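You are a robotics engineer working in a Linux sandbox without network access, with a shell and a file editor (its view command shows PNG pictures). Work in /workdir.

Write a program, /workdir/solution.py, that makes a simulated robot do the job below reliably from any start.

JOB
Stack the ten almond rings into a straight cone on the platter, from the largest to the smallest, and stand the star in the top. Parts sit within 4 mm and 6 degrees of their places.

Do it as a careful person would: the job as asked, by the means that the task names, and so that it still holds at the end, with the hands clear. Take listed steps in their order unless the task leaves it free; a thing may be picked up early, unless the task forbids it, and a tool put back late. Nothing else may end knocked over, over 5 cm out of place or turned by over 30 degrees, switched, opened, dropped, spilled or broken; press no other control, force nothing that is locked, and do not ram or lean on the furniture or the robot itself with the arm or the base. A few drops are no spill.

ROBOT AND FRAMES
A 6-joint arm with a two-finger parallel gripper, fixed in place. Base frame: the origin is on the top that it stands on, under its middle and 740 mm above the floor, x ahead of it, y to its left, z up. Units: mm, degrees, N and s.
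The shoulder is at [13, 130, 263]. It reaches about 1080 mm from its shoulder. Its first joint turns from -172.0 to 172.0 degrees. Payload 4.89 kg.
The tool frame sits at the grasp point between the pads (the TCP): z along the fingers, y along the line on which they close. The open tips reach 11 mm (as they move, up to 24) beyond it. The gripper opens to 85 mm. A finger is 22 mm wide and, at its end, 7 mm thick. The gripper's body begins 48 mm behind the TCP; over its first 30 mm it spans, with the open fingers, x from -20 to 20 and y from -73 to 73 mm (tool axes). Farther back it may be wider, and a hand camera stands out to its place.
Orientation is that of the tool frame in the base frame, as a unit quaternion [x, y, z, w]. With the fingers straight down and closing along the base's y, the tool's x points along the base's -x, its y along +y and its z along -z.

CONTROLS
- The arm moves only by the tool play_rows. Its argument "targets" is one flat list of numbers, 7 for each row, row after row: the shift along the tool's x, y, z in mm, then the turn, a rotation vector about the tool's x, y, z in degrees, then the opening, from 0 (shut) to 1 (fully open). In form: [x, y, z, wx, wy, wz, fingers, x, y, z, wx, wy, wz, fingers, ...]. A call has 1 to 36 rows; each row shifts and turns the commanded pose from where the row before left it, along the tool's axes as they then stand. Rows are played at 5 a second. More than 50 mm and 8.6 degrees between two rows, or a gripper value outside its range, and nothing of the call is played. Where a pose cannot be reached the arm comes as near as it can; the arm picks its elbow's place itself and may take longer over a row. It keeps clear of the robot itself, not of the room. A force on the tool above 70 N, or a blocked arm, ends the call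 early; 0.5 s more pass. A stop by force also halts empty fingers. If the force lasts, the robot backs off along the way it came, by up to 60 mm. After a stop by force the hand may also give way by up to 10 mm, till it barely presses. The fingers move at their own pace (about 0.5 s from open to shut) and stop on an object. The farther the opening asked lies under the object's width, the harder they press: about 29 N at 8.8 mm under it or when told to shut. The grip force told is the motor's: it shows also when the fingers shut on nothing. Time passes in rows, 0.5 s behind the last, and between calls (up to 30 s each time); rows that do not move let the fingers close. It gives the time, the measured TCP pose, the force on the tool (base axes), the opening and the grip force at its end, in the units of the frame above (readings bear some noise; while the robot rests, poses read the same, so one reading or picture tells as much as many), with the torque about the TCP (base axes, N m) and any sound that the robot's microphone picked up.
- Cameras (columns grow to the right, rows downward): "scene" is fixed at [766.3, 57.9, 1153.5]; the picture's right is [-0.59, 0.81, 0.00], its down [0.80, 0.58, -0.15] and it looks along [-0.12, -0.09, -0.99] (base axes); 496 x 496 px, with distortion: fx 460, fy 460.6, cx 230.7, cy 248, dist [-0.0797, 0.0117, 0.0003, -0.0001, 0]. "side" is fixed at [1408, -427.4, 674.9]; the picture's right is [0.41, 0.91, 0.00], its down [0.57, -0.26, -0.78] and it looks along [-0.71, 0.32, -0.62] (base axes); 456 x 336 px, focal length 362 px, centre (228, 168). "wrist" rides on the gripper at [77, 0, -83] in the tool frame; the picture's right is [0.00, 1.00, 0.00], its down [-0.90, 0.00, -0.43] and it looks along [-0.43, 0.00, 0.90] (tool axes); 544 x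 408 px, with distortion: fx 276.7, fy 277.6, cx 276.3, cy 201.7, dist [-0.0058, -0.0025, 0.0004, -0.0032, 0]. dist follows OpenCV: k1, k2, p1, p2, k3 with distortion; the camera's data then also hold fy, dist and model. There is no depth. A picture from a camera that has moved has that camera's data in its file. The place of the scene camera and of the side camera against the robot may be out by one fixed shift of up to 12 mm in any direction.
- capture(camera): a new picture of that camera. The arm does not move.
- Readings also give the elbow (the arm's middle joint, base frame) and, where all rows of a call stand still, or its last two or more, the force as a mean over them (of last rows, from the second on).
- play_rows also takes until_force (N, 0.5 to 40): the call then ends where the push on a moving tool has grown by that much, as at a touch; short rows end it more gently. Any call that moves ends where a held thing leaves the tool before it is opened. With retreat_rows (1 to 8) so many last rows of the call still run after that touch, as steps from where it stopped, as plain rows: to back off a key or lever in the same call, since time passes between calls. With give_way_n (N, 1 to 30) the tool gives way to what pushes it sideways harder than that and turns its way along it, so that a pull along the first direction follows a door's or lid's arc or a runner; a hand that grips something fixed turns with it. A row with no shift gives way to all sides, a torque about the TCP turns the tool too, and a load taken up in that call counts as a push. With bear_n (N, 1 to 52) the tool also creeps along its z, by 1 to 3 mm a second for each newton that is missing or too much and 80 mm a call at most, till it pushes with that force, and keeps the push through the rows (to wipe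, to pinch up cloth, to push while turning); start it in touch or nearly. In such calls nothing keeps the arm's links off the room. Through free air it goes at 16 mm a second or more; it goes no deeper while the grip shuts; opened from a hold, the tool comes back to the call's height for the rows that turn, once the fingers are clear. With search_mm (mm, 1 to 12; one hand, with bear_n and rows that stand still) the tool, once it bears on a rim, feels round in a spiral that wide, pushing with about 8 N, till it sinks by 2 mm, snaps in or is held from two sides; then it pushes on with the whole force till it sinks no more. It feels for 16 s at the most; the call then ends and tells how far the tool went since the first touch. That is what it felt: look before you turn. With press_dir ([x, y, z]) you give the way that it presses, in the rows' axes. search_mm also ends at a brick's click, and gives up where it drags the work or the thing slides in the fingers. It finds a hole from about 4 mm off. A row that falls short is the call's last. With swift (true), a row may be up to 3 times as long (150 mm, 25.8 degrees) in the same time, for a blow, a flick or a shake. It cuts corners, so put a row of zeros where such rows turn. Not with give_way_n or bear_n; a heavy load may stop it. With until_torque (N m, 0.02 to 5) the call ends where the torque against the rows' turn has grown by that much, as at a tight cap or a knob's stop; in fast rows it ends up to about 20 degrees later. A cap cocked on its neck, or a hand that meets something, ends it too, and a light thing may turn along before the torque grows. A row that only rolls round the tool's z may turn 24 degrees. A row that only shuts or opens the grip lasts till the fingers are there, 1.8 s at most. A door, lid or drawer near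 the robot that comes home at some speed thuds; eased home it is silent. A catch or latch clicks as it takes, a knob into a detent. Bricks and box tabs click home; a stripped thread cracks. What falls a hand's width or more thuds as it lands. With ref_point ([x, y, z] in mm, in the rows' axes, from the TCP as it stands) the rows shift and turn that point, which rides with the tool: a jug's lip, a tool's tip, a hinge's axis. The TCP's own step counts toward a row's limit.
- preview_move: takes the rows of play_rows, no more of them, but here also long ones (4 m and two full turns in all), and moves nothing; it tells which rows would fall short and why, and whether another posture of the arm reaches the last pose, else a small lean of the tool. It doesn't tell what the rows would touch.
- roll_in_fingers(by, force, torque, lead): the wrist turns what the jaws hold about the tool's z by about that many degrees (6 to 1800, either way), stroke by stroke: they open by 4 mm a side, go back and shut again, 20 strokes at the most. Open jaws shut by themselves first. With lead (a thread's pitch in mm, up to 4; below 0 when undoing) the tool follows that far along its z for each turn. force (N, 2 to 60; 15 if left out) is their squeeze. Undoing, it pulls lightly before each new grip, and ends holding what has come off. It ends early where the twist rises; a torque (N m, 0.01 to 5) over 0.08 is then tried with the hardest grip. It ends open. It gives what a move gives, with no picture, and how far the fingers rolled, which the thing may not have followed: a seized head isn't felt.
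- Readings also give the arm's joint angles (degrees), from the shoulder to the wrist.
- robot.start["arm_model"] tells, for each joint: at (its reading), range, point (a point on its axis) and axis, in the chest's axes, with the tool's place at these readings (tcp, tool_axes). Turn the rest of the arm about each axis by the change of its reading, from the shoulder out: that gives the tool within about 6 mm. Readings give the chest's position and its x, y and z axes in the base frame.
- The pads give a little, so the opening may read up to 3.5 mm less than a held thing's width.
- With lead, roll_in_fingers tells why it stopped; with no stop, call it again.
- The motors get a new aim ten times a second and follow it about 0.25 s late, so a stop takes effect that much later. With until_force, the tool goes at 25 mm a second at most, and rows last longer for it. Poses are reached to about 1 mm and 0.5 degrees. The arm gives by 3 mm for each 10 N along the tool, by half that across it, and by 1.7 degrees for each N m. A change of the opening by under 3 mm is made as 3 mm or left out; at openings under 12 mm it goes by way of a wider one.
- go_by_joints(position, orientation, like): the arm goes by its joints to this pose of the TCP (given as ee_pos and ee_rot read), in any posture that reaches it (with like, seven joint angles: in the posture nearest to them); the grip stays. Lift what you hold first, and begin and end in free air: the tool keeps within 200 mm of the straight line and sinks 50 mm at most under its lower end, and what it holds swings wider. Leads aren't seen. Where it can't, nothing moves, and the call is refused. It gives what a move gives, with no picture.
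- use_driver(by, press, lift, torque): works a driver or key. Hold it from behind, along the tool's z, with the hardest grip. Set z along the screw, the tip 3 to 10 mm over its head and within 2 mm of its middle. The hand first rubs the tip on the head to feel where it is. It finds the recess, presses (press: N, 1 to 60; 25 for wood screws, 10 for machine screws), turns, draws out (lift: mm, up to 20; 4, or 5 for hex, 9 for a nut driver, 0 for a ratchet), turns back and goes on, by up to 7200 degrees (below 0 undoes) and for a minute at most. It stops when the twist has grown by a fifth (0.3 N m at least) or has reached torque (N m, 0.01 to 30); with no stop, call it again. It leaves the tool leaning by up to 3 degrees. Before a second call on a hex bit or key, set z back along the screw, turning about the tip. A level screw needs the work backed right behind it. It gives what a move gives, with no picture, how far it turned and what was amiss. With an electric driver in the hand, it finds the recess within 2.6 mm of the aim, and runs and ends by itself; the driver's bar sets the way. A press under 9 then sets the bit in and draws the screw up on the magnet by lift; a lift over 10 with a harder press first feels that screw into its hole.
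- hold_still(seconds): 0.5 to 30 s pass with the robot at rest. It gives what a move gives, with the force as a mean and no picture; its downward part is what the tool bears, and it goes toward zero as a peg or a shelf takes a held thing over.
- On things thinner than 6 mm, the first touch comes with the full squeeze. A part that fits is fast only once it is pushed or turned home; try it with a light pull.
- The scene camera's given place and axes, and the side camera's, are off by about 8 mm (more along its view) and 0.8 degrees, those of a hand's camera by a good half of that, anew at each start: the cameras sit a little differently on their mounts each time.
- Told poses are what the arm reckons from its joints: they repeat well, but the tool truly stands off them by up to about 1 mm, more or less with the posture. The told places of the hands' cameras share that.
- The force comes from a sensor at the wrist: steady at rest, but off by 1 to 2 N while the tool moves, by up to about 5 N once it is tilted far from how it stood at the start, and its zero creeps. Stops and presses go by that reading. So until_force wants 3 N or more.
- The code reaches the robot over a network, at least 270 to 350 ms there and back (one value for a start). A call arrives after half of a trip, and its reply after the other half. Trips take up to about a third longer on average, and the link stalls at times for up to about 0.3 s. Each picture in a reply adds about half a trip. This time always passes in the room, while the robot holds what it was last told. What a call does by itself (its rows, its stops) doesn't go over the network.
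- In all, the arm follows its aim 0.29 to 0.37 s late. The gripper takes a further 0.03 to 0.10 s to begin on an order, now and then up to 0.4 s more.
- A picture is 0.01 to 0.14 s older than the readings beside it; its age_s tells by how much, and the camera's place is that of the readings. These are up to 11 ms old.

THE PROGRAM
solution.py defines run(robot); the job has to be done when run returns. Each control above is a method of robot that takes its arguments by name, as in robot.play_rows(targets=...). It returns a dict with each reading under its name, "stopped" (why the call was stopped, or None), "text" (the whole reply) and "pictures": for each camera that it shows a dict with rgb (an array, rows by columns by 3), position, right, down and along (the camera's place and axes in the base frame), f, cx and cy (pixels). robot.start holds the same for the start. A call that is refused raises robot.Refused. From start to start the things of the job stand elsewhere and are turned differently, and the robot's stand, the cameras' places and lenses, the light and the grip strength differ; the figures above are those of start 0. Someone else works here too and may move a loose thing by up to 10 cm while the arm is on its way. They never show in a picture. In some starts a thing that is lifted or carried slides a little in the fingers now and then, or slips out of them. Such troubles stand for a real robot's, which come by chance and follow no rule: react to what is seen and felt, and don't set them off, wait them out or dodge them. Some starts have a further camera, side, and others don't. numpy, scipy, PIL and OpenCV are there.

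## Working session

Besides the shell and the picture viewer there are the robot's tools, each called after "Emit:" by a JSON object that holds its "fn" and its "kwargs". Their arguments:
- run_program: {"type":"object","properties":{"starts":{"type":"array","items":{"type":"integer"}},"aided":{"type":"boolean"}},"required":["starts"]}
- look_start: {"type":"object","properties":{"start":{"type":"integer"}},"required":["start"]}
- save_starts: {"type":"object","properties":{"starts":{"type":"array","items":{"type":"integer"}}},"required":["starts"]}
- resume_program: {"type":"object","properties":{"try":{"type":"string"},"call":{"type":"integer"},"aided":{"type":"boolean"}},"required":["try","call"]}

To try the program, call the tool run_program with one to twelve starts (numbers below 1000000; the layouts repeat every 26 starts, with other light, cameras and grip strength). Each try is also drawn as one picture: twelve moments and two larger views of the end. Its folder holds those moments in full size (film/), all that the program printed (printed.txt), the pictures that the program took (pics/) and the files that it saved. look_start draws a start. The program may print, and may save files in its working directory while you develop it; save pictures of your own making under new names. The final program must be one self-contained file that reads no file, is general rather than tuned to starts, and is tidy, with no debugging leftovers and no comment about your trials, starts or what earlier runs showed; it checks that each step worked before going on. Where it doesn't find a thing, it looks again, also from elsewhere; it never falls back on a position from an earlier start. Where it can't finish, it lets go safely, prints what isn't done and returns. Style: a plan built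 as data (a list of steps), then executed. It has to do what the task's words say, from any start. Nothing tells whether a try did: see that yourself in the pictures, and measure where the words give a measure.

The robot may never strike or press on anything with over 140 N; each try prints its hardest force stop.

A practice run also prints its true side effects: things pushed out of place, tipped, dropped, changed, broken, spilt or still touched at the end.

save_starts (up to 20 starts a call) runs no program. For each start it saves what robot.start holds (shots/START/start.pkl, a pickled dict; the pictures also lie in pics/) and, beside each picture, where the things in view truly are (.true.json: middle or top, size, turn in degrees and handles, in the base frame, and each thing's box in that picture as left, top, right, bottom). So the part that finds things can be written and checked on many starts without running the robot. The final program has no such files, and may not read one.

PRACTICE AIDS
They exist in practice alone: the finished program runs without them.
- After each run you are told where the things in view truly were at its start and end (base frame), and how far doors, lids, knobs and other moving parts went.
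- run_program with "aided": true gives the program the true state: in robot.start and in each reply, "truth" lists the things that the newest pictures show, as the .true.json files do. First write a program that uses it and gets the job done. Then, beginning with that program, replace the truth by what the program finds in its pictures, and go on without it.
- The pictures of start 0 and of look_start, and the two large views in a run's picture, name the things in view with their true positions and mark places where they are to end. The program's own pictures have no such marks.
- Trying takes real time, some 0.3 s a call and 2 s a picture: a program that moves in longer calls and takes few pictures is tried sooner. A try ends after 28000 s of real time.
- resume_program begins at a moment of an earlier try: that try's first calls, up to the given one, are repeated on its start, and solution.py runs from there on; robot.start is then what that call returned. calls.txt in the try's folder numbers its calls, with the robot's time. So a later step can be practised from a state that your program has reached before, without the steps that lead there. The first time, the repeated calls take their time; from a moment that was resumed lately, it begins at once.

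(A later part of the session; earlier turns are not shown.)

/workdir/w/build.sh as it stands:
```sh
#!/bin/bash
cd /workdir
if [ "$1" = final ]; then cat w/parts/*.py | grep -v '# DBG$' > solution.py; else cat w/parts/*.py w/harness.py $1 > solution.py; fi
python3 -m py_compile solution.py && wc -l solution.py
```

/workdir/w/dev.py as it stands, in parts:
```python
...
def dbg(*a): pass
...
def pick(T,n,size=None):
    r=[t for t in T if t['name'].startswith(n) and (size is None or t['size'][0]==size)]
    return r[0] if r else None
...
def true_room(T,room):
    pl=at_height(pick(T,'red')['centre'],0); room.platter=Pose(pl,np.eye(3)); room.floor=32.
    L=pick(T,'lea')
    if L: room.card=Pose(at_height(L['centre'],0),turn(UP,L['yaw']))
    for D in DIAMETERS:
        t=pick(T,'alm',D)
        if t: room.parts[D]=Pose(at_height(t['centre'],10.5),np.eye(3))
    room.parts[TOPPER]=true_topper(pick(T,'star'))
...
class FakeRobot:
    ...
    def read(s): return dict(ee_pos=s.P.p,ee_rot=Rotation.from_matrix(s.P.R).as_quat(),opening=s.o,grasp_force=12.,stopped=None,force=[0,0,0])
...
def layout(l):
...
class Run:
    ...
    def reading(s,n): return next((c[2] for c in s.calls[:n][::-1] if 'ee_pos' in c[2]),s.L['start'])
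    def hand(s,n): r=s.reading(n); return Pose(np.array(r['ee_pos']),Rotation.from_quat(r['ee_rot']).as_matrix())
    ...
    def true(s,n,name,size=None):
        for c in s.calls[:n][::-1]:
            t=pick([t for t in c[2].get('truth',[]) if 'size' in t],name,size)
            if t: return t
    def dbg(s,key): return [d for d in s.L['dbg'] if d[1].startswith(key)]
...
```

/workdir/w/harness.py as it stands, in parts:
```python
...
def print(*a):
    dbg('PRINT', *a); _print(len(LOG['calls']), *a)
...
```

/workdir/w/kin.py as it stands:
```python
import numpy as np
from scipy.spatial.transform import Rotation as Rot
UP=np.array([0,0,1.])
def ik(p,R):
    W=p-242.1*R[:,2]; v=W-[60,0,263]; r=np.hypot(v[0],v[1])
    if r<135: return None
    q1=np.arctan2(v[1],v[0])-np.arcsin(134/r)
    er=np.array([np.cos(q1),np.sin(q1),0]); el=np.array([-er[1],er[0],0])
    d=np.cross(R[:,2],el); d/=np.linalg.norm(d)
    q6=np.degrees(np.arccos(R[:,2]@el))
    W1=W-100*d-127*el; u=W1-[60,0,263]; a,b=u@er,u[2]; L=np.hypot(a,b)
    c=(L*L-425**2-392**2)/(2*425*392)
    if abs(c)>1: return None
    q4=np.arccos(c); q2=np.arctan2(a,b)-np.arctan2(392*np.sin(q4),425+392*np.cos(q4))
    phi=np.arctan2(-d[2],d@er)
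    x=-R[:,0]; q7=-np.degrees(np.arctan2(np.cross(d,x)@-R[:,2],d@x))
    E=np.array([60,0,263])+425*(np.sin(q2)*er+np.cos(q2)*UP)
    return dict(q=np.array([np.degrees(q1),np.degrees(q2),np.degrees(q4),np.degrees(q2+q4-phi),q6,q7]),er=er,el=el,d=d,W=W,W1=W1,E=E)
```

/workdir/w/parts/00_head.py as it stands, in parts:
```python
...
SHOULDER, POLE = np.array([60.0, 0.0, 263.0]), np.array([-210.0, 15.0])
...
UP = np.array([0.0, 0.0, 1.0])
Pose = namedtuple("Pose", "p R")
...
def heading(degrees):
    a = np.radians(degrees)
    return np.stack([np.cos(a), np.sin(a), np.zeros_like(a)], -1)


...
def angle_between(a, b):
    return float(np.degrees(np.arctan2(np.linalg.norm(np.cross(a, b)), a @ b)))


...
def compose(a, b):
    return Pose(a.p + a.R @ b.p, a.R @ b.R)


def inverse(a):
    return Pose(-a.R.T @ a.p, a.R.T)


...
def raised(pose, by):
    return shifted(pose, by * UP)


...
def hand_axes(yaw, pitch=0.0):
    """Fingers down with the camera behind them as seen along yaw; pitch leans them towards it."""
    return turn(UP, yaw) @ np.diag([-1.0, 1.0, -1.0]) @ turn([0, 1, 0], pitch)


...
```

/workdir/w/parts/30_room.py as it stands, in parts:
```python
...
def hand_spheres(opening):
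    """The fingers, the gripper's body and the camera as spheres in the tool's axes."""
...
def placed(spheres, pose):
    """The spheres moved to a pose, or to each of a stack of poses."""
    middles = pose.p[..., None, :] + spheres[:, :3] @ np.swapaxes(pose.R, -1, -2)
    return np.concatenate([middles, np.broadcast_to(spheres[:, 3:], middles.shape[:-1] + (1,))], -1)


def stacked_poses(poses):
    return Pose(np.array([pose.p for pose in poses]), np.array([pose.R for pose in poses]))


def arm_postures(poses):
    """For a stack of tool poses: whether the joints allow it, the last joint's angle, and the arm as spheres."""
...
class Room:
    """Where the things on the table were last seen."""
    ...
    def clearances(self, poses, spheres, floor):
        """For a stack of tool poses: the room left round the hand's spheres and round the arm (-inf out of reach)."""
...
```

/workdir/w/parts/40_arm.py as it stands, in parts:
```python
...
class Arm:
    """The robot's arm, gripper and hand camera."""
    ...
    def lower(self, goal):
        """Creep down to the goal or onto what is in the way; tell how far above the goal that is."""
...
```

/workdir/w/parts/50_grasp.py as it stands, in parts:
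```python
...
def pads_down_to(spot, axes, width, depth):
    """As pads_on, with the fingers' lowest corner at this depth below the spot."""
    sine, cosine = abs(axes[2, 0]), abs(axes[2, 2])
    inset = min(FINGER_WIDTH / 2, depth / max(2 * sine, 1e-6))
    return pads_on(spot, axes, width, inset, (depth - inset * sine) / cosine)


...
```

```bash
cd /workdir/runs; grep -v ' low ' 014_start58/dbg.txt | sed -n '1,28p' | cut -c1-150; echo; grep -v ' low ' 014_start58/dbg.txt | tail -24 | cut -c1-150; echo; grep -B8 -A3 'left the tool' 014_start60/dbg.txt | cut -c1-150;  for s in 61 62; do echo; sed -n '/meas topper/,$p' 014_start$s/dbg.txt | cut -c1-150; done; grep crown 014*/dbg.txt
```

```text
13 cal [0.21 -0.87 -2.1 -0.05 0.11 -0.02] [505.8 -31.6 -0.15] [0.06 0.05 0.04 0.04 0.04]
25 cal [0.37 0.35 -2.3 0.05 0.07 0.28] [505.7 -31.7 0.16] [0.19 0.16 0.05 0.12 0.15 0.12]
29 map [52, 132, 82, 122, 102, 'topper', 142, 62, 92, 112, 72]
31 meas 142 <[731.6 -290.0 10.6] t0.4 s0.94 v1.00>
34 hover <[731.6 -290.0 10.6] t0.4 s0.80 v0.76> <[731.8 -290.1 10.4] t0.2 s0.91 v0.88>
34 grasp [748.2 -228.8 30.4] 0 15.0
37 grip 2.3 13.9 5.0
39 grip 4.1 13.6 10.0
42 plat <[505.7 -31.6 0.16] t0.0 s0.84 v0.57>
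42 inhand [560.3 -32.3 75.2] t0.3 <[560.1 -31.9 75.4] t0.5 s0.78 v0.51> 0.71
45 down 0.0 [0.70 0.00 0.60] [505.5 -31.3 14.6] t0.1
49 plat <[505.7 -31.7 0.16] t0.0 s1.00 v0.88>
49 check <[505.7 -31.4 14.5] t0.0 s1.00 v1.00> 0.3
51 meas 132 <[212.1 168.1 11.3] t0.2 s0.98 v0.99>
54 hover <[212.1 168.1 11.3] t0.2 s0.88 v0.70> <[211.8 168.0 11.3] t0.6 s0.94 v0.85>
54 grasp [199.3 225.1 34.0] 19 15.0
57 grip 2.3 14.8 6.2
59 grip 3.8 14.5 11.7
62 plat <[505.7 -31.5 0.16] t0.0 s0.89 v0.81>
62 inhand [556.7 -45.1 87.7] t0.2 <[558.9 -45.7 92.0] t13.7 s0.29 v0.52> 0.01
65 down 2.0 [0.20 -1.0 0.90] [505.2 -30.7 29.2] t0.4
69 plat <[505.7 -31.6 0.16] t0.0 s1.00 v0.88>
69 check <[508.5 -32.6 27.5] t0.0 s1.00 v1.00> 3.0
71 grasp [526.6 23.0 50.1] 20 15.0
74 grip 2.3 14.8 7.6
76 grip 3.5 14.5 11.7
79 plat <[505.6 -31.7 0.16] t0.0 s0.90 v0.81>
79 inhand [555.3 -44.6 87.7] t0.1 <[561.0 -46.1 92.6] t7.6 s0.16 v0.52> 0.02

239 check <[505.2 -32.9 118.5] t0.0 s1.00 v1.00> 1.3
241 meas 52 <[212.1 168.1 11.9] t0.1 s0.88 v1.00>
244 hover <[212.1 168.1 11.9] t0.1 s0.74 v1.00> <[211.9 167.8 11.4] t1.2 s0.89 v1.00>
244 grasp [213.0 168.2 30.1] 19 52
247 grip 4.5 50.0 6.8
249 grip 7.0 48.8 15.3
252 plat <[505.8 -31.5 0.16] t0.0 s0.86 v0.97>
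252 inhand [555.0 -46.4 189.5] t0.1 <[554.9 -46.3 189.5] t0.8 s0.82 v0.83> 0.77
255 down 0.4 [0.00 0.10 0.60] [505.8 -31.7 131.9] t0.4
259 plat <[505.6 -31.4 0.16] t0.0 s1.00 v1.00>
259 check <[505.8 -31.9 131.5] t0.0 s1.00 v1.00> 0.5
265 meas topper <[282.5 401.1 22.9] t111.2 s0.72 v1.00>
268 hover <[282.5 401.1 22.9] t111.2 s0.24 v1.00> <[283.0 401.3 21.9] t109.4 s0.64 v1.00>
268 PRINT stand the star in the top: it has been moved
275 meas topper <[282.3 401.0 22.6] t111.5 s0.70 v1.00>
278 hover <[282.3 401.0 22.6] t111.5 s0.68 v1.00> <[282.6 401.2 21.5] t110.5 s0.69 v1.00>
278 grasp [259.1 420.2 26.8] 41 34.0
281 grip 2.3 33.2 20.9
284 plat <[505.6 -31.4 0.16] t0.0 s0.00 v0.00>
286 plat <[505.8 -31.7 0.16] t0.0 s0.91 v0.99>
288 inhand [517.2 -46.8 184.9] t0.1 <[519.0 -48.8 184.2] t1.8 s0.69 v0.63> 0.46
291 down 2.2 [0.80 1.8 1.6] [505.6 -32.4 128.2] t0.1
299 crown [505.6 -32.4 128.2] t0.1 <[507.9 -33.8 125.0] t1.7 s0.58 v1.00>
300 PRINT The cone is stacked and the star stands in its top.

205 meas 52 <[287.4 95.0 11.4] t0.6 s0.90 v1.00>
208 hover <[287.4 94.9 11.4] t0.6 s0.86 v1.00> <[287.1 94.9 12.4] t0.6 s0.89 v1.00>
208 grasp [288.8 95.1 31.1] 20 52
210 low [-0.43 -0.17 0.40] [0.50 -0.90 0.50] None
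211 grip 4.5 49.2 4.5
213 grip 7.9 48.0 13.8
216 plat <[576.5 -102.9 0.52] t0.0 s0.86 v0.98>
216 inhand [626.5 -115.7 191.8] t0.1 <[625.4 -116.3 191.6] t1.7 s0.78 v0.83> 0.33
217 PRINT stack the 52 mm ring: stopped in row 4: the held thing left the tool; the commanded pose is now the measured one
217 lost 52 [583.0 -105.2 165.2] t0.1
220 meas 52 <[580.2 -106.3 10.0] t0.2 s0.14 v1.00>
240 PRINT stack the 52 mm ring: it is not to be seen

233 meas topper <[992.3 221.2 -5.2] t0.7 s0.87 v1.00>
236 hover <[992.3 221.2 -5.2] t0.7 s0.33 v1.00> <[991.5 221.0 -2.3] t2.0 s0.73 v1.00>
236 grasp [985.1 222.1 32.2] 32 34.0
238 low [1.7 0.62 -1.2] [1.4 2.4 0.40] None
239 grip 2.3 33.6 17.7
242 plat <[606.5 -11.3 0.04] t0.0 s0.53 v0.40>
244 plat <[605.4 -11.3 0.04] t0.0 s0.89 v0.94>
246 inhand [651.7 -23.7 185.4] t0.1 <[653.7 -24.0 187.8] t1.3 s0.68 v0.65> 0.14
249 low [0.09 -0.48 7.0] [1.0 2.3 0.30] row's line, as far along as the tool got
251 low [0.19 0.32 7.0] [1.5 2.0 0.80] row's line, as far along as the tool got
251 down 4.5 [1.5 2.0 0.80] [605.6 -10.5 130.5] t0.1
251 PRINT stand the star in the top: the peg has not gone in
255 low [-0.52 0.24 8.3] [1.2 2.5 0.70] row's line, as far along as the tool got
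257 low [-0.32 0.24 8.3] [1.7 2.4 0.80] row's line, as far along as the tool got
265 meas topper <[991.3 223.4 -1.1] t2.6 s0.59 v1.00>
268 hover <[991.3 223.4 -1.1] t2.6 s0.58 v1.00> <[991.8 222.3 -0.80] t2.4 s0.63 v1.00>
268 grasp [987.7 222.5 34.4] 22 34.0
270 low [1.3 0.06 2.7] [0.90 1.8 0.00] None
270 PRINT stand the star in the top: a finger came down on something
277 meas topper <[991.3 223.3 -1.3] t2.5 s0.63 v1.00>
280 hover <[991.3 223.3 -1.3] t2.5 s0.60 v1.00> <[991.6 222.8 -1.2] t2.3 s0.63 v1.00>
280 grasp [987.7 222.7 34.0] 22 34.0
282 low [0.69 -1.8 -0.94] [1.3 2.2 0.80] None
283 grip 2.3 33.6 17.3
286 plat <[606.1 -11.3 0.04] t0.0 s1.00 v0.51>
286 inhand [649.2 -35.0 186.9] t0.4 <[651.8 -36.2 186.8] t1.4 s0.75 v0.64> 0.06
289 low [0.15 0.43 6.4] [0.70 2.8 1.1] row's line, as far along as the tool got
291 low [0.15 0.53 6.1] [0.50 3.0 0.90] row's line, as far along as the tool got
291 down 3.6 [0.50 3.0 0.90] [606.3 -10.3 129.6] t0.1
299 crown [606.3 -10.3 129.6] t0.1 <[607.4 -10.1 125.1] t1.1 s0.58 v1.00>
300 PRINT The cone is stacked and the star stands in its top.

233 meas topper <[376.5 418.2 24.0] t111.5 s0.66 v1.00>
236 hover <[376.5 418.2 24.0] t111.5 s0.55 v1.00> <[376.8 418.6 23.8] t111.5 s0.64 v1.00>
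236 grasp [355.0 442.1 25.8] 52 34.0
238 low [-0.81 -1.2 0.90] [0.50 0.10 1.2] None
239 grip 2.3 33.6 17.6
242 plat <[571.7 -32.6 0.32] t0.0 s0.00 v0.00>
244 plat <[571.8 -32.7 0.32] t0.0 s0.92 v1.00>
246 inhand [588.9 -56.1 185.4] t0.1 <[591.0 -59.1 185.0] t3.5 s0.58 v0.67> 0.44
249 low [0.15 0.03 7.7] [0.00 0.10 2.8] row's line, as far along as the tool got
251 low [0.15 -0.17 7.9] [0.30 -0.20 2.2] row's line, as far along as the tool got
251 down 5.4 [0.30 -0.20 2.2] [573.0 -33.3 131.4] t0.0
251 PRINT stand the star in the top: the peg has not gone in
255 low [0.92 -0.70 8.3] [-0.10 0.30 2.0] row's line, as far along as the tool got
257 low [0.22 0.20 8.3] [0.50 -0.30 2.0] row's line, as far along as the tool got
265 meas topper <[376.0 417.1 23.9] t111.8 s0.66 v1.00>
268 hover <[376.0 417.1 23.9] t111.8 s0.52 v1.00> <[376.0 417.2 23.4] t111.3 s0.65 v1.00>
268 grasp [355.3 441.6 25.5] 51 34.0
270 low [-1.1 0.17 -0.50] [-0.30 -0.50 1.1] None
271 grip 2.3 33.1 17.4
274 plat <[571.8 -32.7 0.32] t0.0 s0.00 v0.00>
276 plat <[571.9 -32.7 0.32] t0.0 s0.92 v0.99>
278 inhand [589.9 -56.2 185.9] t0.3 <[590.8 -57.3 186.1] t3.1 s0.70 v0.67> 0.48
281 low [-0.27 -0.27 5.8] [0.20 -0.30 3.4] row's line, as far along as the tool got
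283 low [-0.27 0.33 6.0] [-0.10 -0.10 2.0] row's line, as far along as the tool got
283 down 3.5 [-0.10 -0.10 2.0] [572.8 -32.6 129.5] t0.2
291 crown [572.8 -32.6 129.5] t0.2 <[574.3 -34.4 125.2] t1.6 s0.59 v1.00>
292 PRINT The cone is stacked and the star stands in its top.
014_start55/dbg.txt:255 crown [525.5 -8.0 126.4] t0.5 <[527.9 -8.0 125.1] t2.0 s0.65 v1.00>
014_start56/dbg.txt:261 crown [402.3 -373.7 124.2] t0.1 <[402.9 -374.3 124.7] t0.9 s0.59 v1.00>
014_start57/dbg.txt:277 crown [506.1 -100.3 125.1] t0.2 <[507.5 -100.1 125.5] t2.5 s0.61 v1.00>
014_start58/dbg.txt:299 crown [505.6 -32.4 128.2] t0.1 <[507.9 -33.8 125.0] t1.7 s0.58 v1.00>
014_start59/dbg.txt:261 crown [504.5 -31.3 125.5] t0.1 <[505.3 -30.7 125.0] t2.9 s0.58 v1.00>
014_start61/dbg.txt:299 crown [606.3 -10.3 129.6] t0.1 <[607.4 -10.1 125.1] t1.1 s0.58 v1.00>
014_start62/dbg.txt:291 crown [572.8 -32.6 129.5] t0.2 <[574.3 -34.4 125.2] t1.6 s0.59 v1.00>
```

```bash
cd /workdir/w; cat > t20.py <<'E'
exec(open('dev.py').read())
def show(r,ns,items):
    for n in ns:
        c=r.calls[n-1]; T=[t for t in c[2].get('truth',[]) if 'size' in t]
        ts=[pick(T,*it) for it in items]
        print(n,c[0][:4],c[2].get('ee_pos',''),c[2].get('force',''),c[2].get('opening',''),c[2].get('grasp_force',''),[t and (t['centre'],t['tilt']) for t in ts],(c[2].get('stopped') or '')[:30])
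if __name__=='__main__':
    show(Run('58'),range(56,104),[('alm',132),('alm',142)])
    print(); show(Run('61'),list(range(238,254))+list(range(283,294)),[('star',),('alm',52)])
    print(); show(Run('62'),list(range(239,254))+list(range(271,286)),[('star',),('alm',52)])
E
python3 t20.py; sed -n '/^79/,/meas 122/p' ../runs/014_start58/dbg.txt | grep -v ' low'
```

```text
56 play [200.4, 224.2, 33.1] [-1.4, -0.1, 0.4] 26.9 0.1 [([212.0, 168.0, 10.0], 0), ([506.0, -31.0, 14.0], 0)] 
57 play [200.3, 224.1, 33.2] [-1.3, -0.2, 2.1] 14.8 6.2 [([212.0, 167.0, 11.0], 0), ([506.0, -31.0, 14.0], 0)] 
58 play [200.3, 224.1, 33.2] [-1.0, 0.3, 0.3] 27.2 0.1 [([213.0, 167.0, 10.0], 0), ([506.0, -31.0, 14.0], 0)] 
59 play [200.2, 224.1, 33.3] [-0.6, 0.2, -0.3] 14.5 11.7 [([212.0, 167.0, 11.0], 0), ([506.0, -31.0, 14.0], 0)] 
60 play [199.7, 224.0, 88.2] [-0.5, 0.7, -1.8] 13.9 10.1 [([216.0, 168.0, 59.0], 8), ([506.0, -31.0, 14.0], 0)] 
61 play [574.8, 10.0, 109.1] [-0.5, 0.9, -1.2] 13.9 9.6 [([561.0, -47.0, 81.0], 7), ([506.0, -31.0, 14.0], 0)] 
62 capt     [([561.0, -47.0, 81.0], 7), ([506.0, -31.0, 14.0], 0)] 
63 play [524.2, 23.8, 79.1] [-0.2, 0.1, -1.0] 13.9 9.7 [([510.0, -33.0, 51.0], 7), ([506.0, -31.0, 14.0], 0)] 
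64 play [524.3, 23.5, 57.5] [-0.4, -0.2, 0.9] 13.9 9.5 [([510.0, -33.0, 31.0], 4), ([505.0, -32.0, 14.0], 0)] 
65 play [523.7, 24.1, 51.1] [0.2, -1.0, 0.9] 13.9 9.8 [([509.0, -33.0, 28.0], 0), ([505.0, -32.0, 14.0], 0)] stopped in row 6: the force on
66 play [523.6, 24.2, 51.2] [0.0, 0.2, 0.1] 27.5 0.0 [([509.0, -33.0, 27.0], 0), ([505.0, -32.0, 14.0], 0)] 
67 play [523.9, 24.1, 126.1] [-1.1, 0.4, -1.0] 27.5 0.1 [([509.0, -33.0, 27.0], 0), ([505.0, -32.0, 14.0], 0)] 
68 play [555.8, -44.8, 182.8] [-0.6, -0.3, -0.2] 27.5 0.1 [([509.0, -33.0, 27.0], 0), ([505.0, -32.0, 14.0], 0)] 
69 capt     [([509.0, -33.0, 27.0], 0), ([505.0, -32.0, 14.0], 0)] 
70 play [555.7, -44.8, 182.8] [-0.9, 0.2, 0.0] 27.5 0.0 [([509.0, -33.0, 27.0], 0), ([505.0, -32.0, 14.0], 0)] 
71 play [526.1, 23.0, 97.9] [-0.6, -0.5, 0.6] 27.5 0.1 [([509.0, -33.0, 27.0], 0), ([505.0, -32.0, 14.0], 0)] 
72 play [526.3, 22.7, 86.6] [-1.2, -0.1, 0.0] 27.5 0.1 [([509.0, -33.0, 27.0], 0), ([505.0, -32.0, 14.0], 0)] 
73 play [527.6, 22.9, 49.5] [-0.5, 0.2, -0.2] 27.5 0.0 [([509.0, -33.0, 27.0], 0), ([505.0, -32.0, 14.0], 0)] 
74 play [527.6, 23.0, 49.5] [-0.1, 0.2, 0.3] 14.8 7.6 [([510.0, -33.0, 28.0], 0), ([505.0, -32.0, 14.0], 0)] 
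75 play [527.6, 23.0, 49.4] [-0.6, 0.1, 0.3] 27.2 0.0 [([510.0, -33.0, 27.0], 0), ([505.0, -32.0, 14.0], 0)] 
76 play [527.7, 23.0, 49.4] [-0.2, -0.5, -0.3] 14.5 11.7 [([510.0, -33.0, 28.0], 0), ([505.0, -32.0, 14.0], 0)] 
77 play [527.7, 23.1, 104.6] [-0.6, 0.0, -1.2] 13.6 7.6 [([518.0, -33.0, 69.0], 18), ([505.0, -33.0, 14.0], 0)] 
78 play [574.2, 10.2, 109.3] [-0.3, 0.4, -1.3] 13.6 7.8 [([565.0, -46.0, 75.0], 18), ([505.0, -33.0, 14.0], 0)] 
79 capt     [([565.0, -46.0, 75.0], 18), ([505.0, -33.0, 14.0], 0)] 
80 play [525.2, 23.4, 79.2] [-0.4, 0.7, -1.2] 13.6 7.4 [([516.0, -33.0, 45.0], 18), ([505.0, -33.0, 14.0], 0)] 
81 play [524.3, 23.3, 57.9] [0.4, -0.6, 2.1] 13.3 6.5 [([515.0, -34.0, 31.0], 8), ([506.0, -36.0, 14.0], 0)] 
82 play [524.6, 22.7, 52.1] [-0.8, -0.8, 1.4] 13.3 7.5 [([512.0, -34.0, 28.0], 0), ([505.0, -36.0, 14.0], 0)] stopped in row 6: the force on
83 play [524.3, 23.0, 55.6] [-0.2, 0.1, -1.2] 13.3 7.1 [([511.0, -34.0, 31.0], 0), ([505.0, -36.0, 14.0], 0)] 
84 play [524.9, 22.6, 52.1] [-1.2, 0.4, 0.4] 13.3 7.0 [([511.0, -34.0, 27.0], 0), ([505.0, -36.0, 14.0], 0)] stopped in row 4: the force on
85 play [523.7, 23.4, 52.0] [-0.9, 0.5, -0.8] 26.9 0.1 [([511.0, -34.0, 27.0], 0), ([505.0, -36.0, 14.0], 0)] 
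86 play [524.0, 23.0, 127.3] [-0.9, 0.3, -1.3] 26.9 0.1 [([511.0, -34.0, 27.0], 0), ([505.0, -36.0, 14.0], 0)] 
87 play [554.9, -45.0, 183.0] [-0.2, 0.1, -0.5] 26.9 0.0 [([511.0, -34.0, 27.0], 0), ([505.0, -36.0, 14.0], 0)] 
88 capt     [([511.0, -34.0, 27.0], 0), ([505.0, -36.0, 14.0], 0)] 
89 play [555.1, -44.9, 183.0] [-0.4, 0.2, -0.4] 26.9 0.1 [([511.0, -34.0, 27.0], 0), ([505.0, -36.0, 14.0], 0)] 
90 play [529.2, 22.2, 97.3] [-0.6, 0.1, 0.0] 26.9 0.1 [([511.0, -34.0, 27.0], 0), ([505.0, -36.0, 14.0], 0)] 
91 play [529.7, 21.5, 85.4] [-1.1, 0.6, -0.2] 26.9 0.1 [([511.0, -34.0, 27.0], 0), ([505.0, -36.0, 14.0], 0)] 
92 play [529.3, 21.7, 49.2] [-1.1, -0.3, 0.1] 26.9 0.1 [([511.0, -34.0, 27.0], 0), ([505.0, -36.0, 14.0], 0)] 
93 play [529.3, 21.7, 49.4] [-1.3, 0.3, 0.9] 13.9 4.2 [([511.0, -34.0, 28.0], 0), ([505.0, -36.0, 14.0], 0)] 
94 play [529.3, 21.7, 49.3] [-1.1, 0.4, 0.2] 26.9 0.0 [([511.0, -34.0, 27.0], 0), ([505.0, -36.0, 14.0], 0)] 
95 play [529.4, 21.7, 49.4] [-1.0, 0.6, 0.7] 13.6 10.1 [([511.0, -34.0, 27.0], 0), ([505.0, -36.0, 14.0], 0)] 
96 play [529.4, 21.8, 103.8] [0.0, 0.7, -1.2] 13.3 8.0 [([514.0, -34.0, 75.0], 9), ([505.0, -36.0, 14.0], 0)] 
97 play [574.0, 9.4, 109.4] [-1.0, 0.2, -0.7] 13.3 8.3 [([559.0, -46.0, 80.0], 10), ([505.0, -36.0, 14.0], 0)] 
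98 capt     [([559.0, -46.0, 80.0], 10), ([505.0, -36.0, 14.0], 0)] 
99 play [522.9, 24.7, 79.5] [-0.2, 0.6, -1.4] 13.3 8.1 [([508.0, -31.0, 50.0], 10), ([505.0, -36.0, 14.0], 0)] 
100 play [524.1, 24.7, 58.1] [-0.6, 0.4, 0.2] 13.3 8.6 [([509.0, -31.0, 32.0], 5), ([505.0, -36.0, 14.0], 0)] 
101 play [524.0, 23.6, 49.8] [-0.1, -0.2, 0.5] 13.3 9.0 [([508.0, -32.0, 28.0], 1), ([505.0, -36.0, 14.0], 0)] stopped in row 6: the force on
102 play [524.0, 23.6, 49.8] [-0.6, -0.2, -0.1] 26.9 0.1 [([508.0, -32.0, 28.0], 0), ([505.0, -36.0, 14.0], 0)] 
103 play [523.6, 23.7, 125.5] [-0.3, -0.3, -1.1] 26.9 0.1 [([508.0, -32.0, 27.0], 0), ([505.0, -36.0, 14.0], 0)] 

238 play [986.8, 222.7, 31.0] [1.4, 2.4, 0.4] 54.5 0.1 [([989.0, 220.0, 33.0], 0), ([605.0, -11.0, 131.0], 0)] 
239 play [986.8, 222.6, 31.2] [1.1, 2.3, 0.9] 33.6 17.7 [([989.0, 221.0, 33.0], 3), ([605.0, -11.0, 131.0], 0)] 
240 play [986.4, 223.4, 85.2] [1.9, 1.9, -0.5] 33.6 17.4 [([989.0, 222.0, 87.0], 3), ([605.0, -11.0, 131.0], 0)] 
241 play [642.5, -32.4, 220.1] [1.3, 3.0, -0.1] 33.6 17.8 [([645.0, -34.0, 222.0], 2), ([605.0, -11.0, 131.0], 0)] 
242 capt     [([645.0, -34.0, 222.0], 2), ([605.0, -11.0, 131.0], 0)] 
243 play [649.7, -36.3, 232.4] [-0.1, -0.9, -1.3] 33.6 17.8 [([653.0, -39.0, 232.0], 47), ([605.0, -11.0, 131.0], 0)] 
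244 capt     [([653.0, -39.0, 232.0], 47), ([605.0, -11.0, 131.0], 0)] 
245 play [647.7, -22.6, 219.0] [0.9, 2.4, -0.2] 33.6 18.3 [([650.0, -24.0, 221.0], 2), ([605.0, -11.0, 131.0], 0)] 
246 capt     [([650.0, -24.0, 221.0], 2), ([605.0, -11.0, 131.0], 0)] 
247 play [601.4, -9.2, 189.1] [1.7, 2.0, 0.2] 33.6 17.6 [([604.0, -10.0, 191.0], 2), ([605.0, -11.0, 131.0], 0)] 
248 play [602.2, -10.5, 175.9] [1.8, 2.4, 0.2] 33.6 17.4 [([605.0, -12.0, 178.0], 2), ([605.0, -11.0, 131.0], 0)] 
249 play [601.5, -10.3, 164.1] [1.0, 2.3, 0.3] 33.6 5.5 [([604.0, -12.0, 166.0], 2), ([605.0, -11.0, 131.0], 0)] stopped in row 9: the force on
250 play [601.4, -10.5, 168.4] [1.5, 2.2, -0.5] 33.6 17.3 [([604.0, -12.0, 171.0], 2), ([605.0, -11.0, 131.0], 0)] 
251 play [601.6, -9.5, 164.1] [1.5, 2.0, 0.8] 33.6 5.8 [([604.0, -11.0, 166.0], 2), ([606.0, -10.0, 131.0], 0)] stopped in row 4: the force on
252 play [601.1, -9.5, 189.0] [1.0, 2.3, -1.1] 33.6 16.5 [([604.0, -11.0, 191.0], 2), ([606.0, -10.0, 131.0], 0)] 
253 play [987.3, 220.6, 89.1] [1.3, 2.3, 0.2] 33.6 16.7 [([990.0, 219.0, 91.0], 3), ([606.0, -10.0, 131.0], 0)] 
283 play [988.4, 221.0, 33.0] [1.4, 2.1, 0.7] 33.6 17.3 [([989.0, 221.0, 33.0], 0), ([606.0, -10.0, 131.0], 0)] 
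284 play [988.3, 221.1, 87.9] [1.4, 1.9, -0.9] 33.6 17.3 [([989.0, 221.0, 88.0], 0), ([606.0, -10.0, 131.0], 0)] 
285 play [648.0, -34.1, 221.2] [1.2, 2.4, -0.6] 33.6 17.9 [([649.0, -34.0, 222.0], 3), ([606.0, -10.0, 131.0], 0)] 
286 capt     [([649.0, -34.0, 222.0], 3), ([606.0, -10.0, 131.0], 0)] 
287 play [605.1, -9.8, 190.8] [0.8, 2.5, 0.8] 33.6 17.5 [([606.0, -10.0, 191.0], 2), ([606.0, -10.0, 131.0], 0)] 
288 play [604.4, -9.6, 176.1] [0.6, 2.1, 0.4] 33.6 17.2 [([605.0, -10.0, 176.0], 2), ([606.0, -10.0, 131.0], 0)] 
289 play [604.8, -9.6, 164.2] [0.7, 2.8, 1.1] 33.6 5.5 [([606.0, -10.0, 165.0], 2), ([606.0, -10.0, 131.0], 0)] stopped in row 9: the force on
290 play [604.5, -9.7, 168.4] [0.1, 2.2, -0.8] 33.6 18.7 [([606.0, -10.0, 169.0], 3), ([606.0, -10.0, 131.0], 0)] 
291 play [604.8, -9.5, 163.9] [0.5, 3.0, 0.9] 33.6 17.7 [([606.0, -10.0, 165.0], 3), ([606.0, -10.0, 131.0], 0)] stopped in row 5: the force on
292 play [604.8, -9.6, 164.0] [0.8, 2.6, 0.5] 53.6 0.1 [([606.0, -10.0, 159.0], 0), ([606.0, -10.0, 131.0], 0)] 
293 play [605.1, -10.3, 239.3] [0.6, 2.4, 0.2] 53.6 0.0 [([606.0, -10.0, 159.0], 0), ([606.0, -10.0, 131.0], 0)] 

239 play [354.7, 440.4, 26.7] [0.1, 0.2, 1.3] 33.6 17.6 [([355.0, 440.0, 13.0], 107), ([572.0, -32.0, 131.0], 0)] 
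240 play [354.0, 440.4, 81.5] [0.0, -0.3, 0.6] 33.6 17.4 [([354.0, 440.0, 68.0], 107), ([572.0, -32.0, 131.0], 0)] 
241 play [579.4, -45.2, 212.2] [0.1, 0.4, 0.9] 33.6 18.1 [([587.0, -56.0, 217.0], 5), ([572.0, -32.0, 131.0], 0)] 
242 capt     [([587.0, -56.0, 217.0], 5), ([572.0, -32.0, 131.0], 0)] 
243 play [601.0, -74.7, 232.6] [0.1, -0.8, -0.2] 33.6 17.4 [([605.0, -81.0, 221.0], 71), ([572.0, -32.0, 131.0], 0)] 
244 capt     [([605.0, -81.0, 221.0], 71), ([572.0, -32.0, 131.0], 0)] 
245 play [580.7, -44.6, 213.1] [-0.1, -0.3, 1.0] 33.6 17.1 [([588.0, -55.0, 218.0], 5), ([572.0, -32.0, 131.0], 0)] 
246 capt     [([588.0, -55.0, 218.0], 5), ([572.0, -32.0, 131.0], 0)] 
247 play [565.2, -21.6, 184.2] [0.2, -0.7, 1.2] 33.6 17.5 [([572.0, -33.0, 189.0], 5), ([572.0, -32.0, 131.0], 0)] 
248 play [565.1, -21.9, 169.7] [0.4, -0.3, 1.0] 33.6 17.5 [([572.0, -33.0, 174.0], 5), ([572.0, -32.0, 131.0], 0)] 
249 play [565.0, -21.6, 159.0] [0.0, 0.1, 2.8] 33.6 4.0 [([572.0, -33.0, 164.0], 5), ([573.0, -34.0, 131.0], 0)] stopped in row 8: the force on
250 play [565.0, -21.7, 163.4] [0.0, 0.1, 0.7] 33.6 19.0 [([572.0, -33.0, 168.0], 5), ([573.0, -34.0, 131.0], 0)] 
251 play [565.0, -21.8, 159.2] [0.3, -0.2, 2.2] 33.6 4.1 [([572.0, -33.0, 164.0], 5), ([573.0, -35.0, 131.0], 0)] stopped in row 5: the force on
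252 play [564.8, -21.7, 183.6] [-0.1, 0.0, 0.6] 33.6 19.1 [([572.0, -33.0, 188.0], 5), ([573.0, -35.0, 131.0], 0)] 
253 play [353.6, 440.7, 87.9] [0.1, -0.2, 1.5] 33.6 18.9 [([354.0, 440.0, 74.0], 107), ([573.0, -35.0, 131.0], 0)] 
271 play [354.2, 441.7, 26.3] [0.1, -0.4, 1.4] 33.1 17.4 [([355.0, 440.0, 13.0], 107), ([573.0, -35.0, 131.0], 0)] 
272 play [353.7, 441.3, 80.5] [0.4, -0.3, 0.0] 33.1 17.5 [([355.0, 440.0, 67.0], 107), ([573.0, -35.0, 131.0], 0)] 
273 play [581.6, -43.8, 213.6] [-0.1, 0.0, 0.7] 33.1 17.5 [([589.0, -55.0, 217.0], 4), ([573.0, -35.0, 131.0], 0)] 
274 capt     [([589.0, -55.0, 217.0], 4), ([573.0, -35.0, 131.0], 0)] 
275 play [600.7, -74.7, 232.2] [-0.5, -1.0, -0.7] 33.1 17.6 [([604.0, -80.0, 220.0], 72), ([573.0, -35.0, 131.0], 0)] 
276 capt     [([604.0, -80.0, 220.0], 72), ([573.0, -35.0, 131.0], 0)] 
277 play [581.3, -44.2, 215.3] [0.3, -0.1, 0.8] 33.1 16.9 [([589.0, -55.0, 219.0], 4), ([573.0, -35.0, 131.0], 0)] 
278 capt     [([589.0, -55.0, 219.0], 4), ([573.0, -35.0, 131.0], 0)] 
279 play [564.2, -21.4, 185.5] [0.7, -0.5, 0.9] 33.1 17.1 [([572.0, -32.0, 189.0], 4), ([573.0, -35.0, 131.0], 0)] 
280 play [565.1, -20.8, 171.5] [0.2, -0.5, 1.0] 33.1 16.9 [([573.0, -32.0, 175.0], 4), ([573.0, -35.0, 131.0], 0)] 
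281 play [564.4, -21.4, 158.8] [0.2, -0.3, 3.4] 33.1 3.6 [([572.0, -32.0, 162.0], 5), ([572.0, -35.0, 131.0], 0)] stopped in row 9: the force on
282 play [564.6, -20.8, 162.8] [-0.2, -0.3, 0.3] 33.1 20.2 [([572.0, -32.0, 166.0], 4), ([573.0, -34.0, 131.0], 0)] 
283 play [564.4, -20.8, 159.0] [-0.1, -0.1, 2.0] 33.1 19.8 [([572.0, -32.0, 162.0], 4), ([573.0, -35.0, 131.0], 0)] stopped in row 4: the force on
284 play [564.4, -20.8, 159.0] [0.1, -0.3, 0.6] 53.6 0.0 [([573.0, -34.0, 159.0], 0), ([572.0, -35.0, 131.0], 0)] 
285 play [564.6, -21.1, 233.5] [0.0, -0.4, 0.3] 53.6 0.0 [([573.0, -34.0, 159.0], 0), ([572.0, -35.0, 131.0], 0)] 
79 plat <[505.6 -31.7 0.16] t0.0 s0.90 v0.81>
79 inhand [555.3 -44.6 87.7] t0.1 <[561.0 -46.1 92.6] t7.6 s0.16 v0.52> 0.02
84 down 3.0 [-1.2 0.40 0.40] [505.8 -32.2 30.7] t0.2
88 plat <[505.8 -31.5 0.16] t0.0 s1.00 v0.88>
88 check <[511.1 -33.8 27.5] t0.0 s0.76 v1.00> 5.7
90 grasp [529.4 22.0 49.6] 20 15.0
93 grip 2.3 13.9 4.2
95 grip 4.3 13.6 10.1
98 plat <[505.5 -31.7 0.16] t0.0 s0.89 v0.81>
98 inhand [556.3 -45.7 87.4] t0.1 <[557.4 -45.8 92.0] t8.9 s0.27 v0.52> 0.05
101 down 0.2 [-0.10 -0.20 0.50] [506.2 -31.4 27.7] t0.0
105 plat <[505.7 -31.6 0.16] t0.0 s1.00 v0.89>
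105 check <[507.5 -32.3 27.5] t0.0 s1.00 v1.00> 2.0
107 meas 122 <[432.6 169.1 11.0] t0.4 s0.92 v1.00>
```

```bash
cd /workdir/w; cat > ana.py <<'E'
exec(open('/workdir/w/dev.py').read())
def series(r):
    S={}
    for n,c in enumerate([('s',{},r.L['start'])]+r.calls):
        for t in c[2].get('truth',[]):
            if 'size' in t and t['name'][:3] in('alm','sta','red','lea'):
                S.setdefault((t['name'][:3],int(t['size'][0]) if t['name'][0]=='a' else 0),{})[n]=t
    return S
def moves(r):
    for k,s in series(r).items():
        ns=sorted(s)
        for a,b in zip(ns,ns[1:]):
            d=np.linalg.norm(np.array(s[a]['centre'])-s[b]['centre'])
            near=min(np.linalg.norm(r.hand(n).p-s[a]['centre']) for n in range(a,b+1)) if d>5 else 0
            if d>5 and near>110: print('  MOVED',k,a,b,s[a]['centre'],s[b]['centre'],'near %.0f'%near)
def holds(r):
    out=[]
    for g in r.dbg('grasp'):
        n=g[0]; m=[x for x in r.dbg('meas') if x[0]<=n][-1][1].split()[1]; nx=[x for x in r.dbg('inhand') if n<x[0]<n+22]
        if m=='topper' or not nx: continue
        gs=[x for x in r.dbg('grip') if n<x[0]<nx[0][0]]; k=nx[0][0]
        t=r.true(k,'alm',int(m)); lean=int(g[1].split()[-2]); e=np.array(t['centre'])-nx[0][2][1][0]
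        if t['tilt']>2 or np.linalg.norm(e)>2.5 or (lean>12 and g[1].endswith('15.0')): out.append('%d:%s/l%d F%s>%.1f t%d e%s'%(k,m,lean,gs[-1][1].split()[-1],r.reading(k)['grasp_force'],t['tilt'],e.round()))
    print('  ',' | '.join(out))
if __name__=='__main__':
  for d in sorted(sum([glob.glob('/workdir/runs/%s_start*'%a) for a in sys.argv[1:]],[])):
    r=Run(d); print(d[-12:]); moves(r); holds(r)
E
python3 ana.py 012 014; python3 -c "
exec(open('t20.py').read().split('if __name__')[0])
r=Run('60'); show(r,range(209,219),[('alm',52),('alm',62)]); print([r.reading(n)['t'] for n in range(209,219)])
print(r.L['start']['arm_model'])" | cut -c1-900
```

```text
/012_start52
   62:132/l20 F10.9>10.3 t0 e[-1.  2.  0.] | 118:102/l1 F15.2>14.7 t1 e[1. 3. 0.]
/012_start53
  MOVED ('alm', 72) 179 180 [315.0, 27.0, 26.0] [310.0, 23.0, 8.0] near 562
  MOVED ('sta', 0) 278 279 [496.0, -12.0, 21.0] [505.0, 5.0, 14.0] near 493
  MOVED ('sta', 0) 305 306 [450.0, 42.0, 25.0] [456.0, 76.0, 17.0] near 507
  MOVED ('sta', 0) 332 333 [563.0, -121.0, 16.0] [554.0, -128.0, 13.0] near 495
   213:72/l35 F9.9>9.4 t0 e[-0.  0. -1.]
/012_start54
   59:142/l0 F12.3>12.2 t0 e[ 4. -5.  0.] | 93:142/l0 F11.5>11.5 t0 e[ 4. -5. -0.] | 113:132/l0 F13.2>12.3 t2 e[-0. -1. -3.] | 316:52/l3 F14.6>14.1 t3 e[1. 0. 3.] | 337:52/l5 F14.2>13.8 t5 e[-0.  1.  0.]
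/014_start55
   
/014_start56
   44:142/l0 F14.3>11.6 t3 e[ 0. -0. -4.] | 86:122/l0 F12.3>12.0 t3 e[ 0. -0. -3.] | 126:102/l1 F11.0>10.7 t4 e[ 1. -2. -3.]
/014_start57
   68:132/l20 F12.7>11.9 t0 e[-2.  1. -1.]
/014_start58
   62:132/l19 F11.7>9.6 t7 e[ 4. -2. -7.] | 79:132/l20 F11.7>7.8 t18 e[ 10.  -1. -13.] | 98:132/l20 F10.1>8.3 t10 e[ 3. -0. -7.]
/014_start59
   
/014_start60
   176:72/l9 F12.5>12.0 t1 e[ 4. -1. -1.]
/014_start61
   44:142/l1 F11.4>11.3 t1 e[-3.  1.  0.] | 84:122/l1 F12.6>12.9 t0 e[-3.  2. -1.]
/014_start62
   
209 play [289.2, 94.6, 67.5] [0.3, -1.3, 1.6] 64.5 0.1 [([287.0, 95.0, 10.0], 0), ([576.0, -103.0, 118.0], 0)] 
210 play [288.4, 94.9, 31.5] [0.5, -0.9, 0.5] 64.5 0.0 [([287.0, 95.0, 10.0], 0), ([576.0, -103.0, 118.0], 0)] 
211 play [288.4, 94.7, 32.3] [0.3, -0.6, 3.2] 49.2 4.5 [([287.0, 95.0, 11.0], 0), ([576.0, -103.0, 118.0], 0)] 
212 play [288.5, 94.7, 31.9] [0.1, -1.1, 0.6] 63.6 0.0 [([287.0, 94.0, 10.0], 0), ([576.0, -103.0, 118.0], 0)] 
213 play [288.6, 94.7, 32.0] [-0.1, -1.6, 0.3] 48.0 13.8 [([287.0, 95.0, 10.0], 1), ([576.0, -103.0, 118.0], 0)] 
214 play [288.3, 94.9, 86.5] [0.2, -1.5, 0.2] 48.0 13.8 [([286.0, 95.0, 65.0], 0), ([576.0, -103.0, 118.0], 0)] 
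215 play [627.9, -116.1, 211.4] [-0.5, -0.3, 0.3] 48.0 13.6 [([626.0, -116.0, 190.0], 0), ([576.0, -103.0, 118.0], 0)] 
216 capt     [([626.0, -116.0, 190.0], 0), ([576.0, -103.0, 118.0], 0)] 
217 play [584.3, -105.6, 184.8] [0.2, -0.8, 1.2] 43.2 0.0 [([648.0, -101.0, 33.0], 72), ([576.0, -103.0, 118.0], 0)] stopped in row 4: the held thi
218 play [584.4, -105.3, 209.8] [-0.2, -0.7, 1.0] 43.2 0.2 [([648.0, -100.0, 33.0], 71), ([576.0, -103.0, 118.0], 0)] 
[404.6, 409.4, 410.9, 412.4, 414.5, 416.6, 420.9, 420.9, 423.2, 424.6]
{'at': [11.14, 10.36, 0.0, 110.23, 120.62, 90.01, 11.12], 'range': [[-170.0, 170.0], [-95.0, 112.0], [0.0, 0.0], [2.0, 164.0], [-66.0, 273.0], [-170.0, 170.0], [-175.0, 175.0]], 'point': [[60.0, 0.0, 0.0], [33.3, 135.4, 0.0], [33.3, 135.4, 0.0], [133.6, 21.6, 418.1], [464.7, 86.8, 218.6], [440.2, 211.4, 218.6], [538.4, 230.8, 118.7]], 'axis': [[0.0, 0.0, 1.0], [-0.1932, 0.9812, 0.0], [0.0, 0.0, 0.0], [-0.1932, 0.9812, 0.0], [0.1932, -0.9812, 0.0], [-0.9812, -0.1932, -0.0006], [0.0007, -0.0001, -1.0]], 'slides': [False, False, False, False, False, False, False], 'tcp': [538.5, 230.7, -23.3], 'tool_axes': [[-1.0, -0.0004, -0.0007], [-0.0004, 1.0, -0.0001], [0.0007, -0.0001, -1.0]]}
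```

```bash
cd /workdir/w; cat probe.py | head -30; cat > t21.py <<'E'
exec(open('dev.py').read())
def parts_of(hand,room,opening=27):
    P=stacked_poses([hand]); allowed,roll,upper,lower=arm_postures(P); sp=hand_spheres(opening); h=placed(sp,P); bulk=h[:,sp[:,3]>0,None]
    own=(np.linalg.norm(bulk[...,:3]-upper[:,None,:,:3],axis=-1)-bulk[...,3]-upper[:,None,:,3]).min()
    e=lower[0,4,:3]; k=lower[0,20,:3]; bend=angle_between(e-SHOULDER,k-e)
    return allowed[0],round(roll[0]),round(own),round(bend,1),np.round(room.clearances(P,sp,0.),0).ravel()
T=layout(6); room=Room(); true_room(T,room); P=room.parts[132]; print(P.p)
for ang in range(0,100,15):
    for flip in (0,180):
      for lean in (0,):
        axes=hand_axes(ang-90+flip,lean); hand=pads_down_to(P.p+58.5*heading(ang),axes,15,4.2)
        print(ang,flip,lean,parts_of(hand,room),parts_of(raised(hand,48),room))
E
python3 t21.py; python3 ksim.py | cut -c1-120
```

```text
import sys,pickle,re,collections; sys.path.insert(0,'/workdir/w')
from kin import *
from mont import *
L=pickle.load(open('/workdir/runs/007_start0/log.pkl','rb'))
rows=[]
for pm,p1,R,t in L['probe']:
    if t.startswith('every'): p=p1; ok=1
    else:
        m=re.match(r"would fall short: row 2 \(row 2: the arm would meet the robot's body; short by ([\d.]+) mm",t)
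        if not m: continue
        p=p1+(pm-p1)/np.linalg.norm(pm-p1)*float(m.group(1)); ok=0
    k=ik(p,R)
    if k is None: continue
    rows.append((ok,p,R,k))
print(len(rows))

P=[[] for _ in range(6)]
for ok,p,R,k in rows:
    c=(0,160,0) if ok else (0,0,255); q=k['q']; B=np.array([60,0,0]); cam=p+R@[77,0,-83]
    P[0].append((q[2],q[3],c)); P[1].append(((k['W1']-B)@k['er'],k['W1'][2],c)); P[2].append((np.hypot(*(cam-B)[:2]),cam[2],c))
    P[3].append((np.hypot(*(p-B)[:2]),p[2],c)); P[4].append((q[2],q[5],c))
    if p[2]<70: P[5].append((p[0],p[1],c))
mont([scatter(p,t) for p,t in zip(P,['q4,q5','W1','cam','tcp','q4,q7','xy low'])],'/workdir/w/m1.png',3)
[212.  168.   10.5]
0 0 0 (np.False_, 99, 120, 161.7, array([  5., -inf])) (np.False_, 99, 124, 160.0, array([ 38., -inf]))
0 180 0 (np.False_, -81, 120, 161.7, array([  5., -inf])) (np.False_, -81, 124, 160.0, array([ 38., -inf]))
15 0 0 (np.False_, 87, 129, 160.3, array([  5., -inf])) (np.False_, 87, 133, 158.7, array([ 38., -inf]))
15 180 0 (np.False_, -93, 129, 160.3, array([  5., -inf])) (np.False_, -93, 133, 158.7, array([ 38., -inf]))
30 0 0 (np.False_, 76, 135, 159.4, array([  5., -inf])) (np.False_, 76, 139, 157.9, array([ 38., -inf]))
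30 180 0 (np.False_, -104, 135, 159.4, array([  5., -inf])) (np.False_, -104, 139, 157.9, array([ 38., -inf]))
45 0 0 (np.False_, 64, 137, 159.1, array([  5., -inf])) (np.False_, 64, 142, 157.6, array([ 38., -inf]))
45 180 0 (np.False_, -116, 137, 159.1, array([  5., -inf])) (np.False_, -116, 142, 157.6, array([ 38., -inf]))
60 0 0 (np.False_, 52, 136, 159.2, array([  5., -inf])) (np.False_, 52, 135, 157.7, array([ 38., -inf]))
60 180 0 (np.False_, -128, 136, 159.2, array([  5., -inf])) (np.False_, -128, 141, 157.7, array([ 38., -inf]))
75 0 0 (np.False_, 40, 132, 159.9, array([  5., -inf])) (np.False_, 40, 117, 158.4, array([ 38., -inf]))
75 180 0 (np.False_, -140, 132, 159.9, array([  5., -inf])) (np.False_, -140, 136, 158.4, array([ 38., -inf]))
90 0 0 (np.False_, 27, 124, 161.1, array([  5., -inf])) (np.False_, 27, 99, 159.5, array([ 38., -inf]))
90 180 0 (np.False_, -153, 124, 161.1, array([  5., -inf])) (np.False_, -153, 128, 159.5, array([ 38., -inf]))
0 142 132/20 122 112 102 92 82 72a/10 62a 52a/28 toppera rows 1023 4.0s
1 142 132 122 112 102 92 82 72a/35 62a 52a toppera/60 rows 1053 3.9s
2 142 132 122 112 102 92 82 72a 62a 52a/10 toppera/60 rows 1077 3.9s
3 142 132 122 112 102 92 82 72a 62a 52a/10 toppera rows 1049 3.8s
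4 142 132 122 112 102 92 82 72a/10 62a 52a toppera rows 1034 3.8s
5 142 132/20 122 112 102 92 82 72a 62a 52a/28 toppera rows 1027 3.7s
6 142 132/20 122 112 102 92 82 72a 62a 52a/20 toppera/60 rows 1070 3.8s
7 142 132 122 112 102 92 82 72a 62a 52a/10 toppera rows 1038 3.9s
8 142 132 122 112 102 92 82 72a/10 62a 52a/20 toppera rows 1022 3.9s
9 142 132 122 112 102 92 82 72a 62a 52a toppera/30 rows 1016 3.9s
10 142 132 122 112 102 92 82 72a/10 62a 52a toppera/60 rows 1065 3.9s
11 142 132/20 122 112 102 92 82 72a/10 62a 52a/20 toppera/60 rows 1069 4.0s
12 142 132 122 112 102 92 82 72a 62a 52a fetch !there is no way to grip it [1082.  167.   15.] !there is no way to grip 
13 142 132 122 112 102 92 82 72a 62a 52a/10 toppera rows 1039 3.8s
14 142 132 122 112 102 92 82 72a 62a 52a/10 toppera rows 1055 3.7s
15 142 132 122 112 102 92 82 72a 62a 52a/10 toppera rows 1034 3.7s
16 142 132/10 122 112 102 92 82 72a/10 62a 52a/20 toppera rows 1036 4.0s
17 142 132 122 112 102 92 82 72a/35 62a 52a toppera rows 1032 4.1s
18 142 132 122 112 102 92 82 72a 62a 52a/20 toppera rows 1033 4.2s
19 142 132 122 112 102 92 82 72a/10 62a 52a/10 toppera rows 1021 4.2s
20 142 132 122 112 102 92 82 72a 62a 52a/10 toppera rows 1051 4.1s
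21 142 132 122 112 102 92 82 72a/10 62a 52a toppera/60 rows 1065 4.1s
22 142 132/20 122 112 102/10 92 82 72a 62a 52a/20 toppera rows 1044 4.1s
23 142 132 122 112 102 92 82 72a/10 62a 52a/10 toppera rows 1045 4.1s
24 142 132 122 112 102/10 92 82 72a/10 62a 52a toppera rows 1031 4.3s
25 142 132/10 122 112 102 92 82 72a 62a 52a/20 toppera rows 1029 4.3s
```

```bash
cd /workdir/w; cat > ex8.py <<'E'
def dev_run(robot):
    arm = Arm(robot, Room()); arm.asked = 27
    def rows(poses):
        out=[]; last=arm.pose
        for pose in poses:
            c=compose(inverse(last),pose); out+=[*c.p,*Rotation.from_matrix(c.R).as_rotvec(degrees=True),0.3]; last=pose
        return [float(x) for x in out]
    for z in (30,90):
      for lean in (0,-10,10):
        axes=hand_axes(-45,lean); a=Pose(SHOULDER*[1,1,0]+330*heading(47)+z*UP,axes); b=Pose(SHOULDER*[1,1,0]+170*heading(47)+z*UP,axes)
        t=robot.preview_move(targets=rows([a,b]))['text']
        import re
        m=re.search(r'short by ([\d.]+)',t); r=170+float(m.group(1)) if m else 170
        _,_,_,lower=arm_postures(stacked_poses([Pose(SHOULDER*[1,1,0]+r*heading(47)+z*UP,axes)])); e=lower[0,4,:3]; k=lower[0,20,:3]
        print(z,lean,round(r),round(angle_between(e-SHOULDER,k-e),1),t[:100])
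E
./build.sh w/ex8.py
```

```text
1313 solution.py
```

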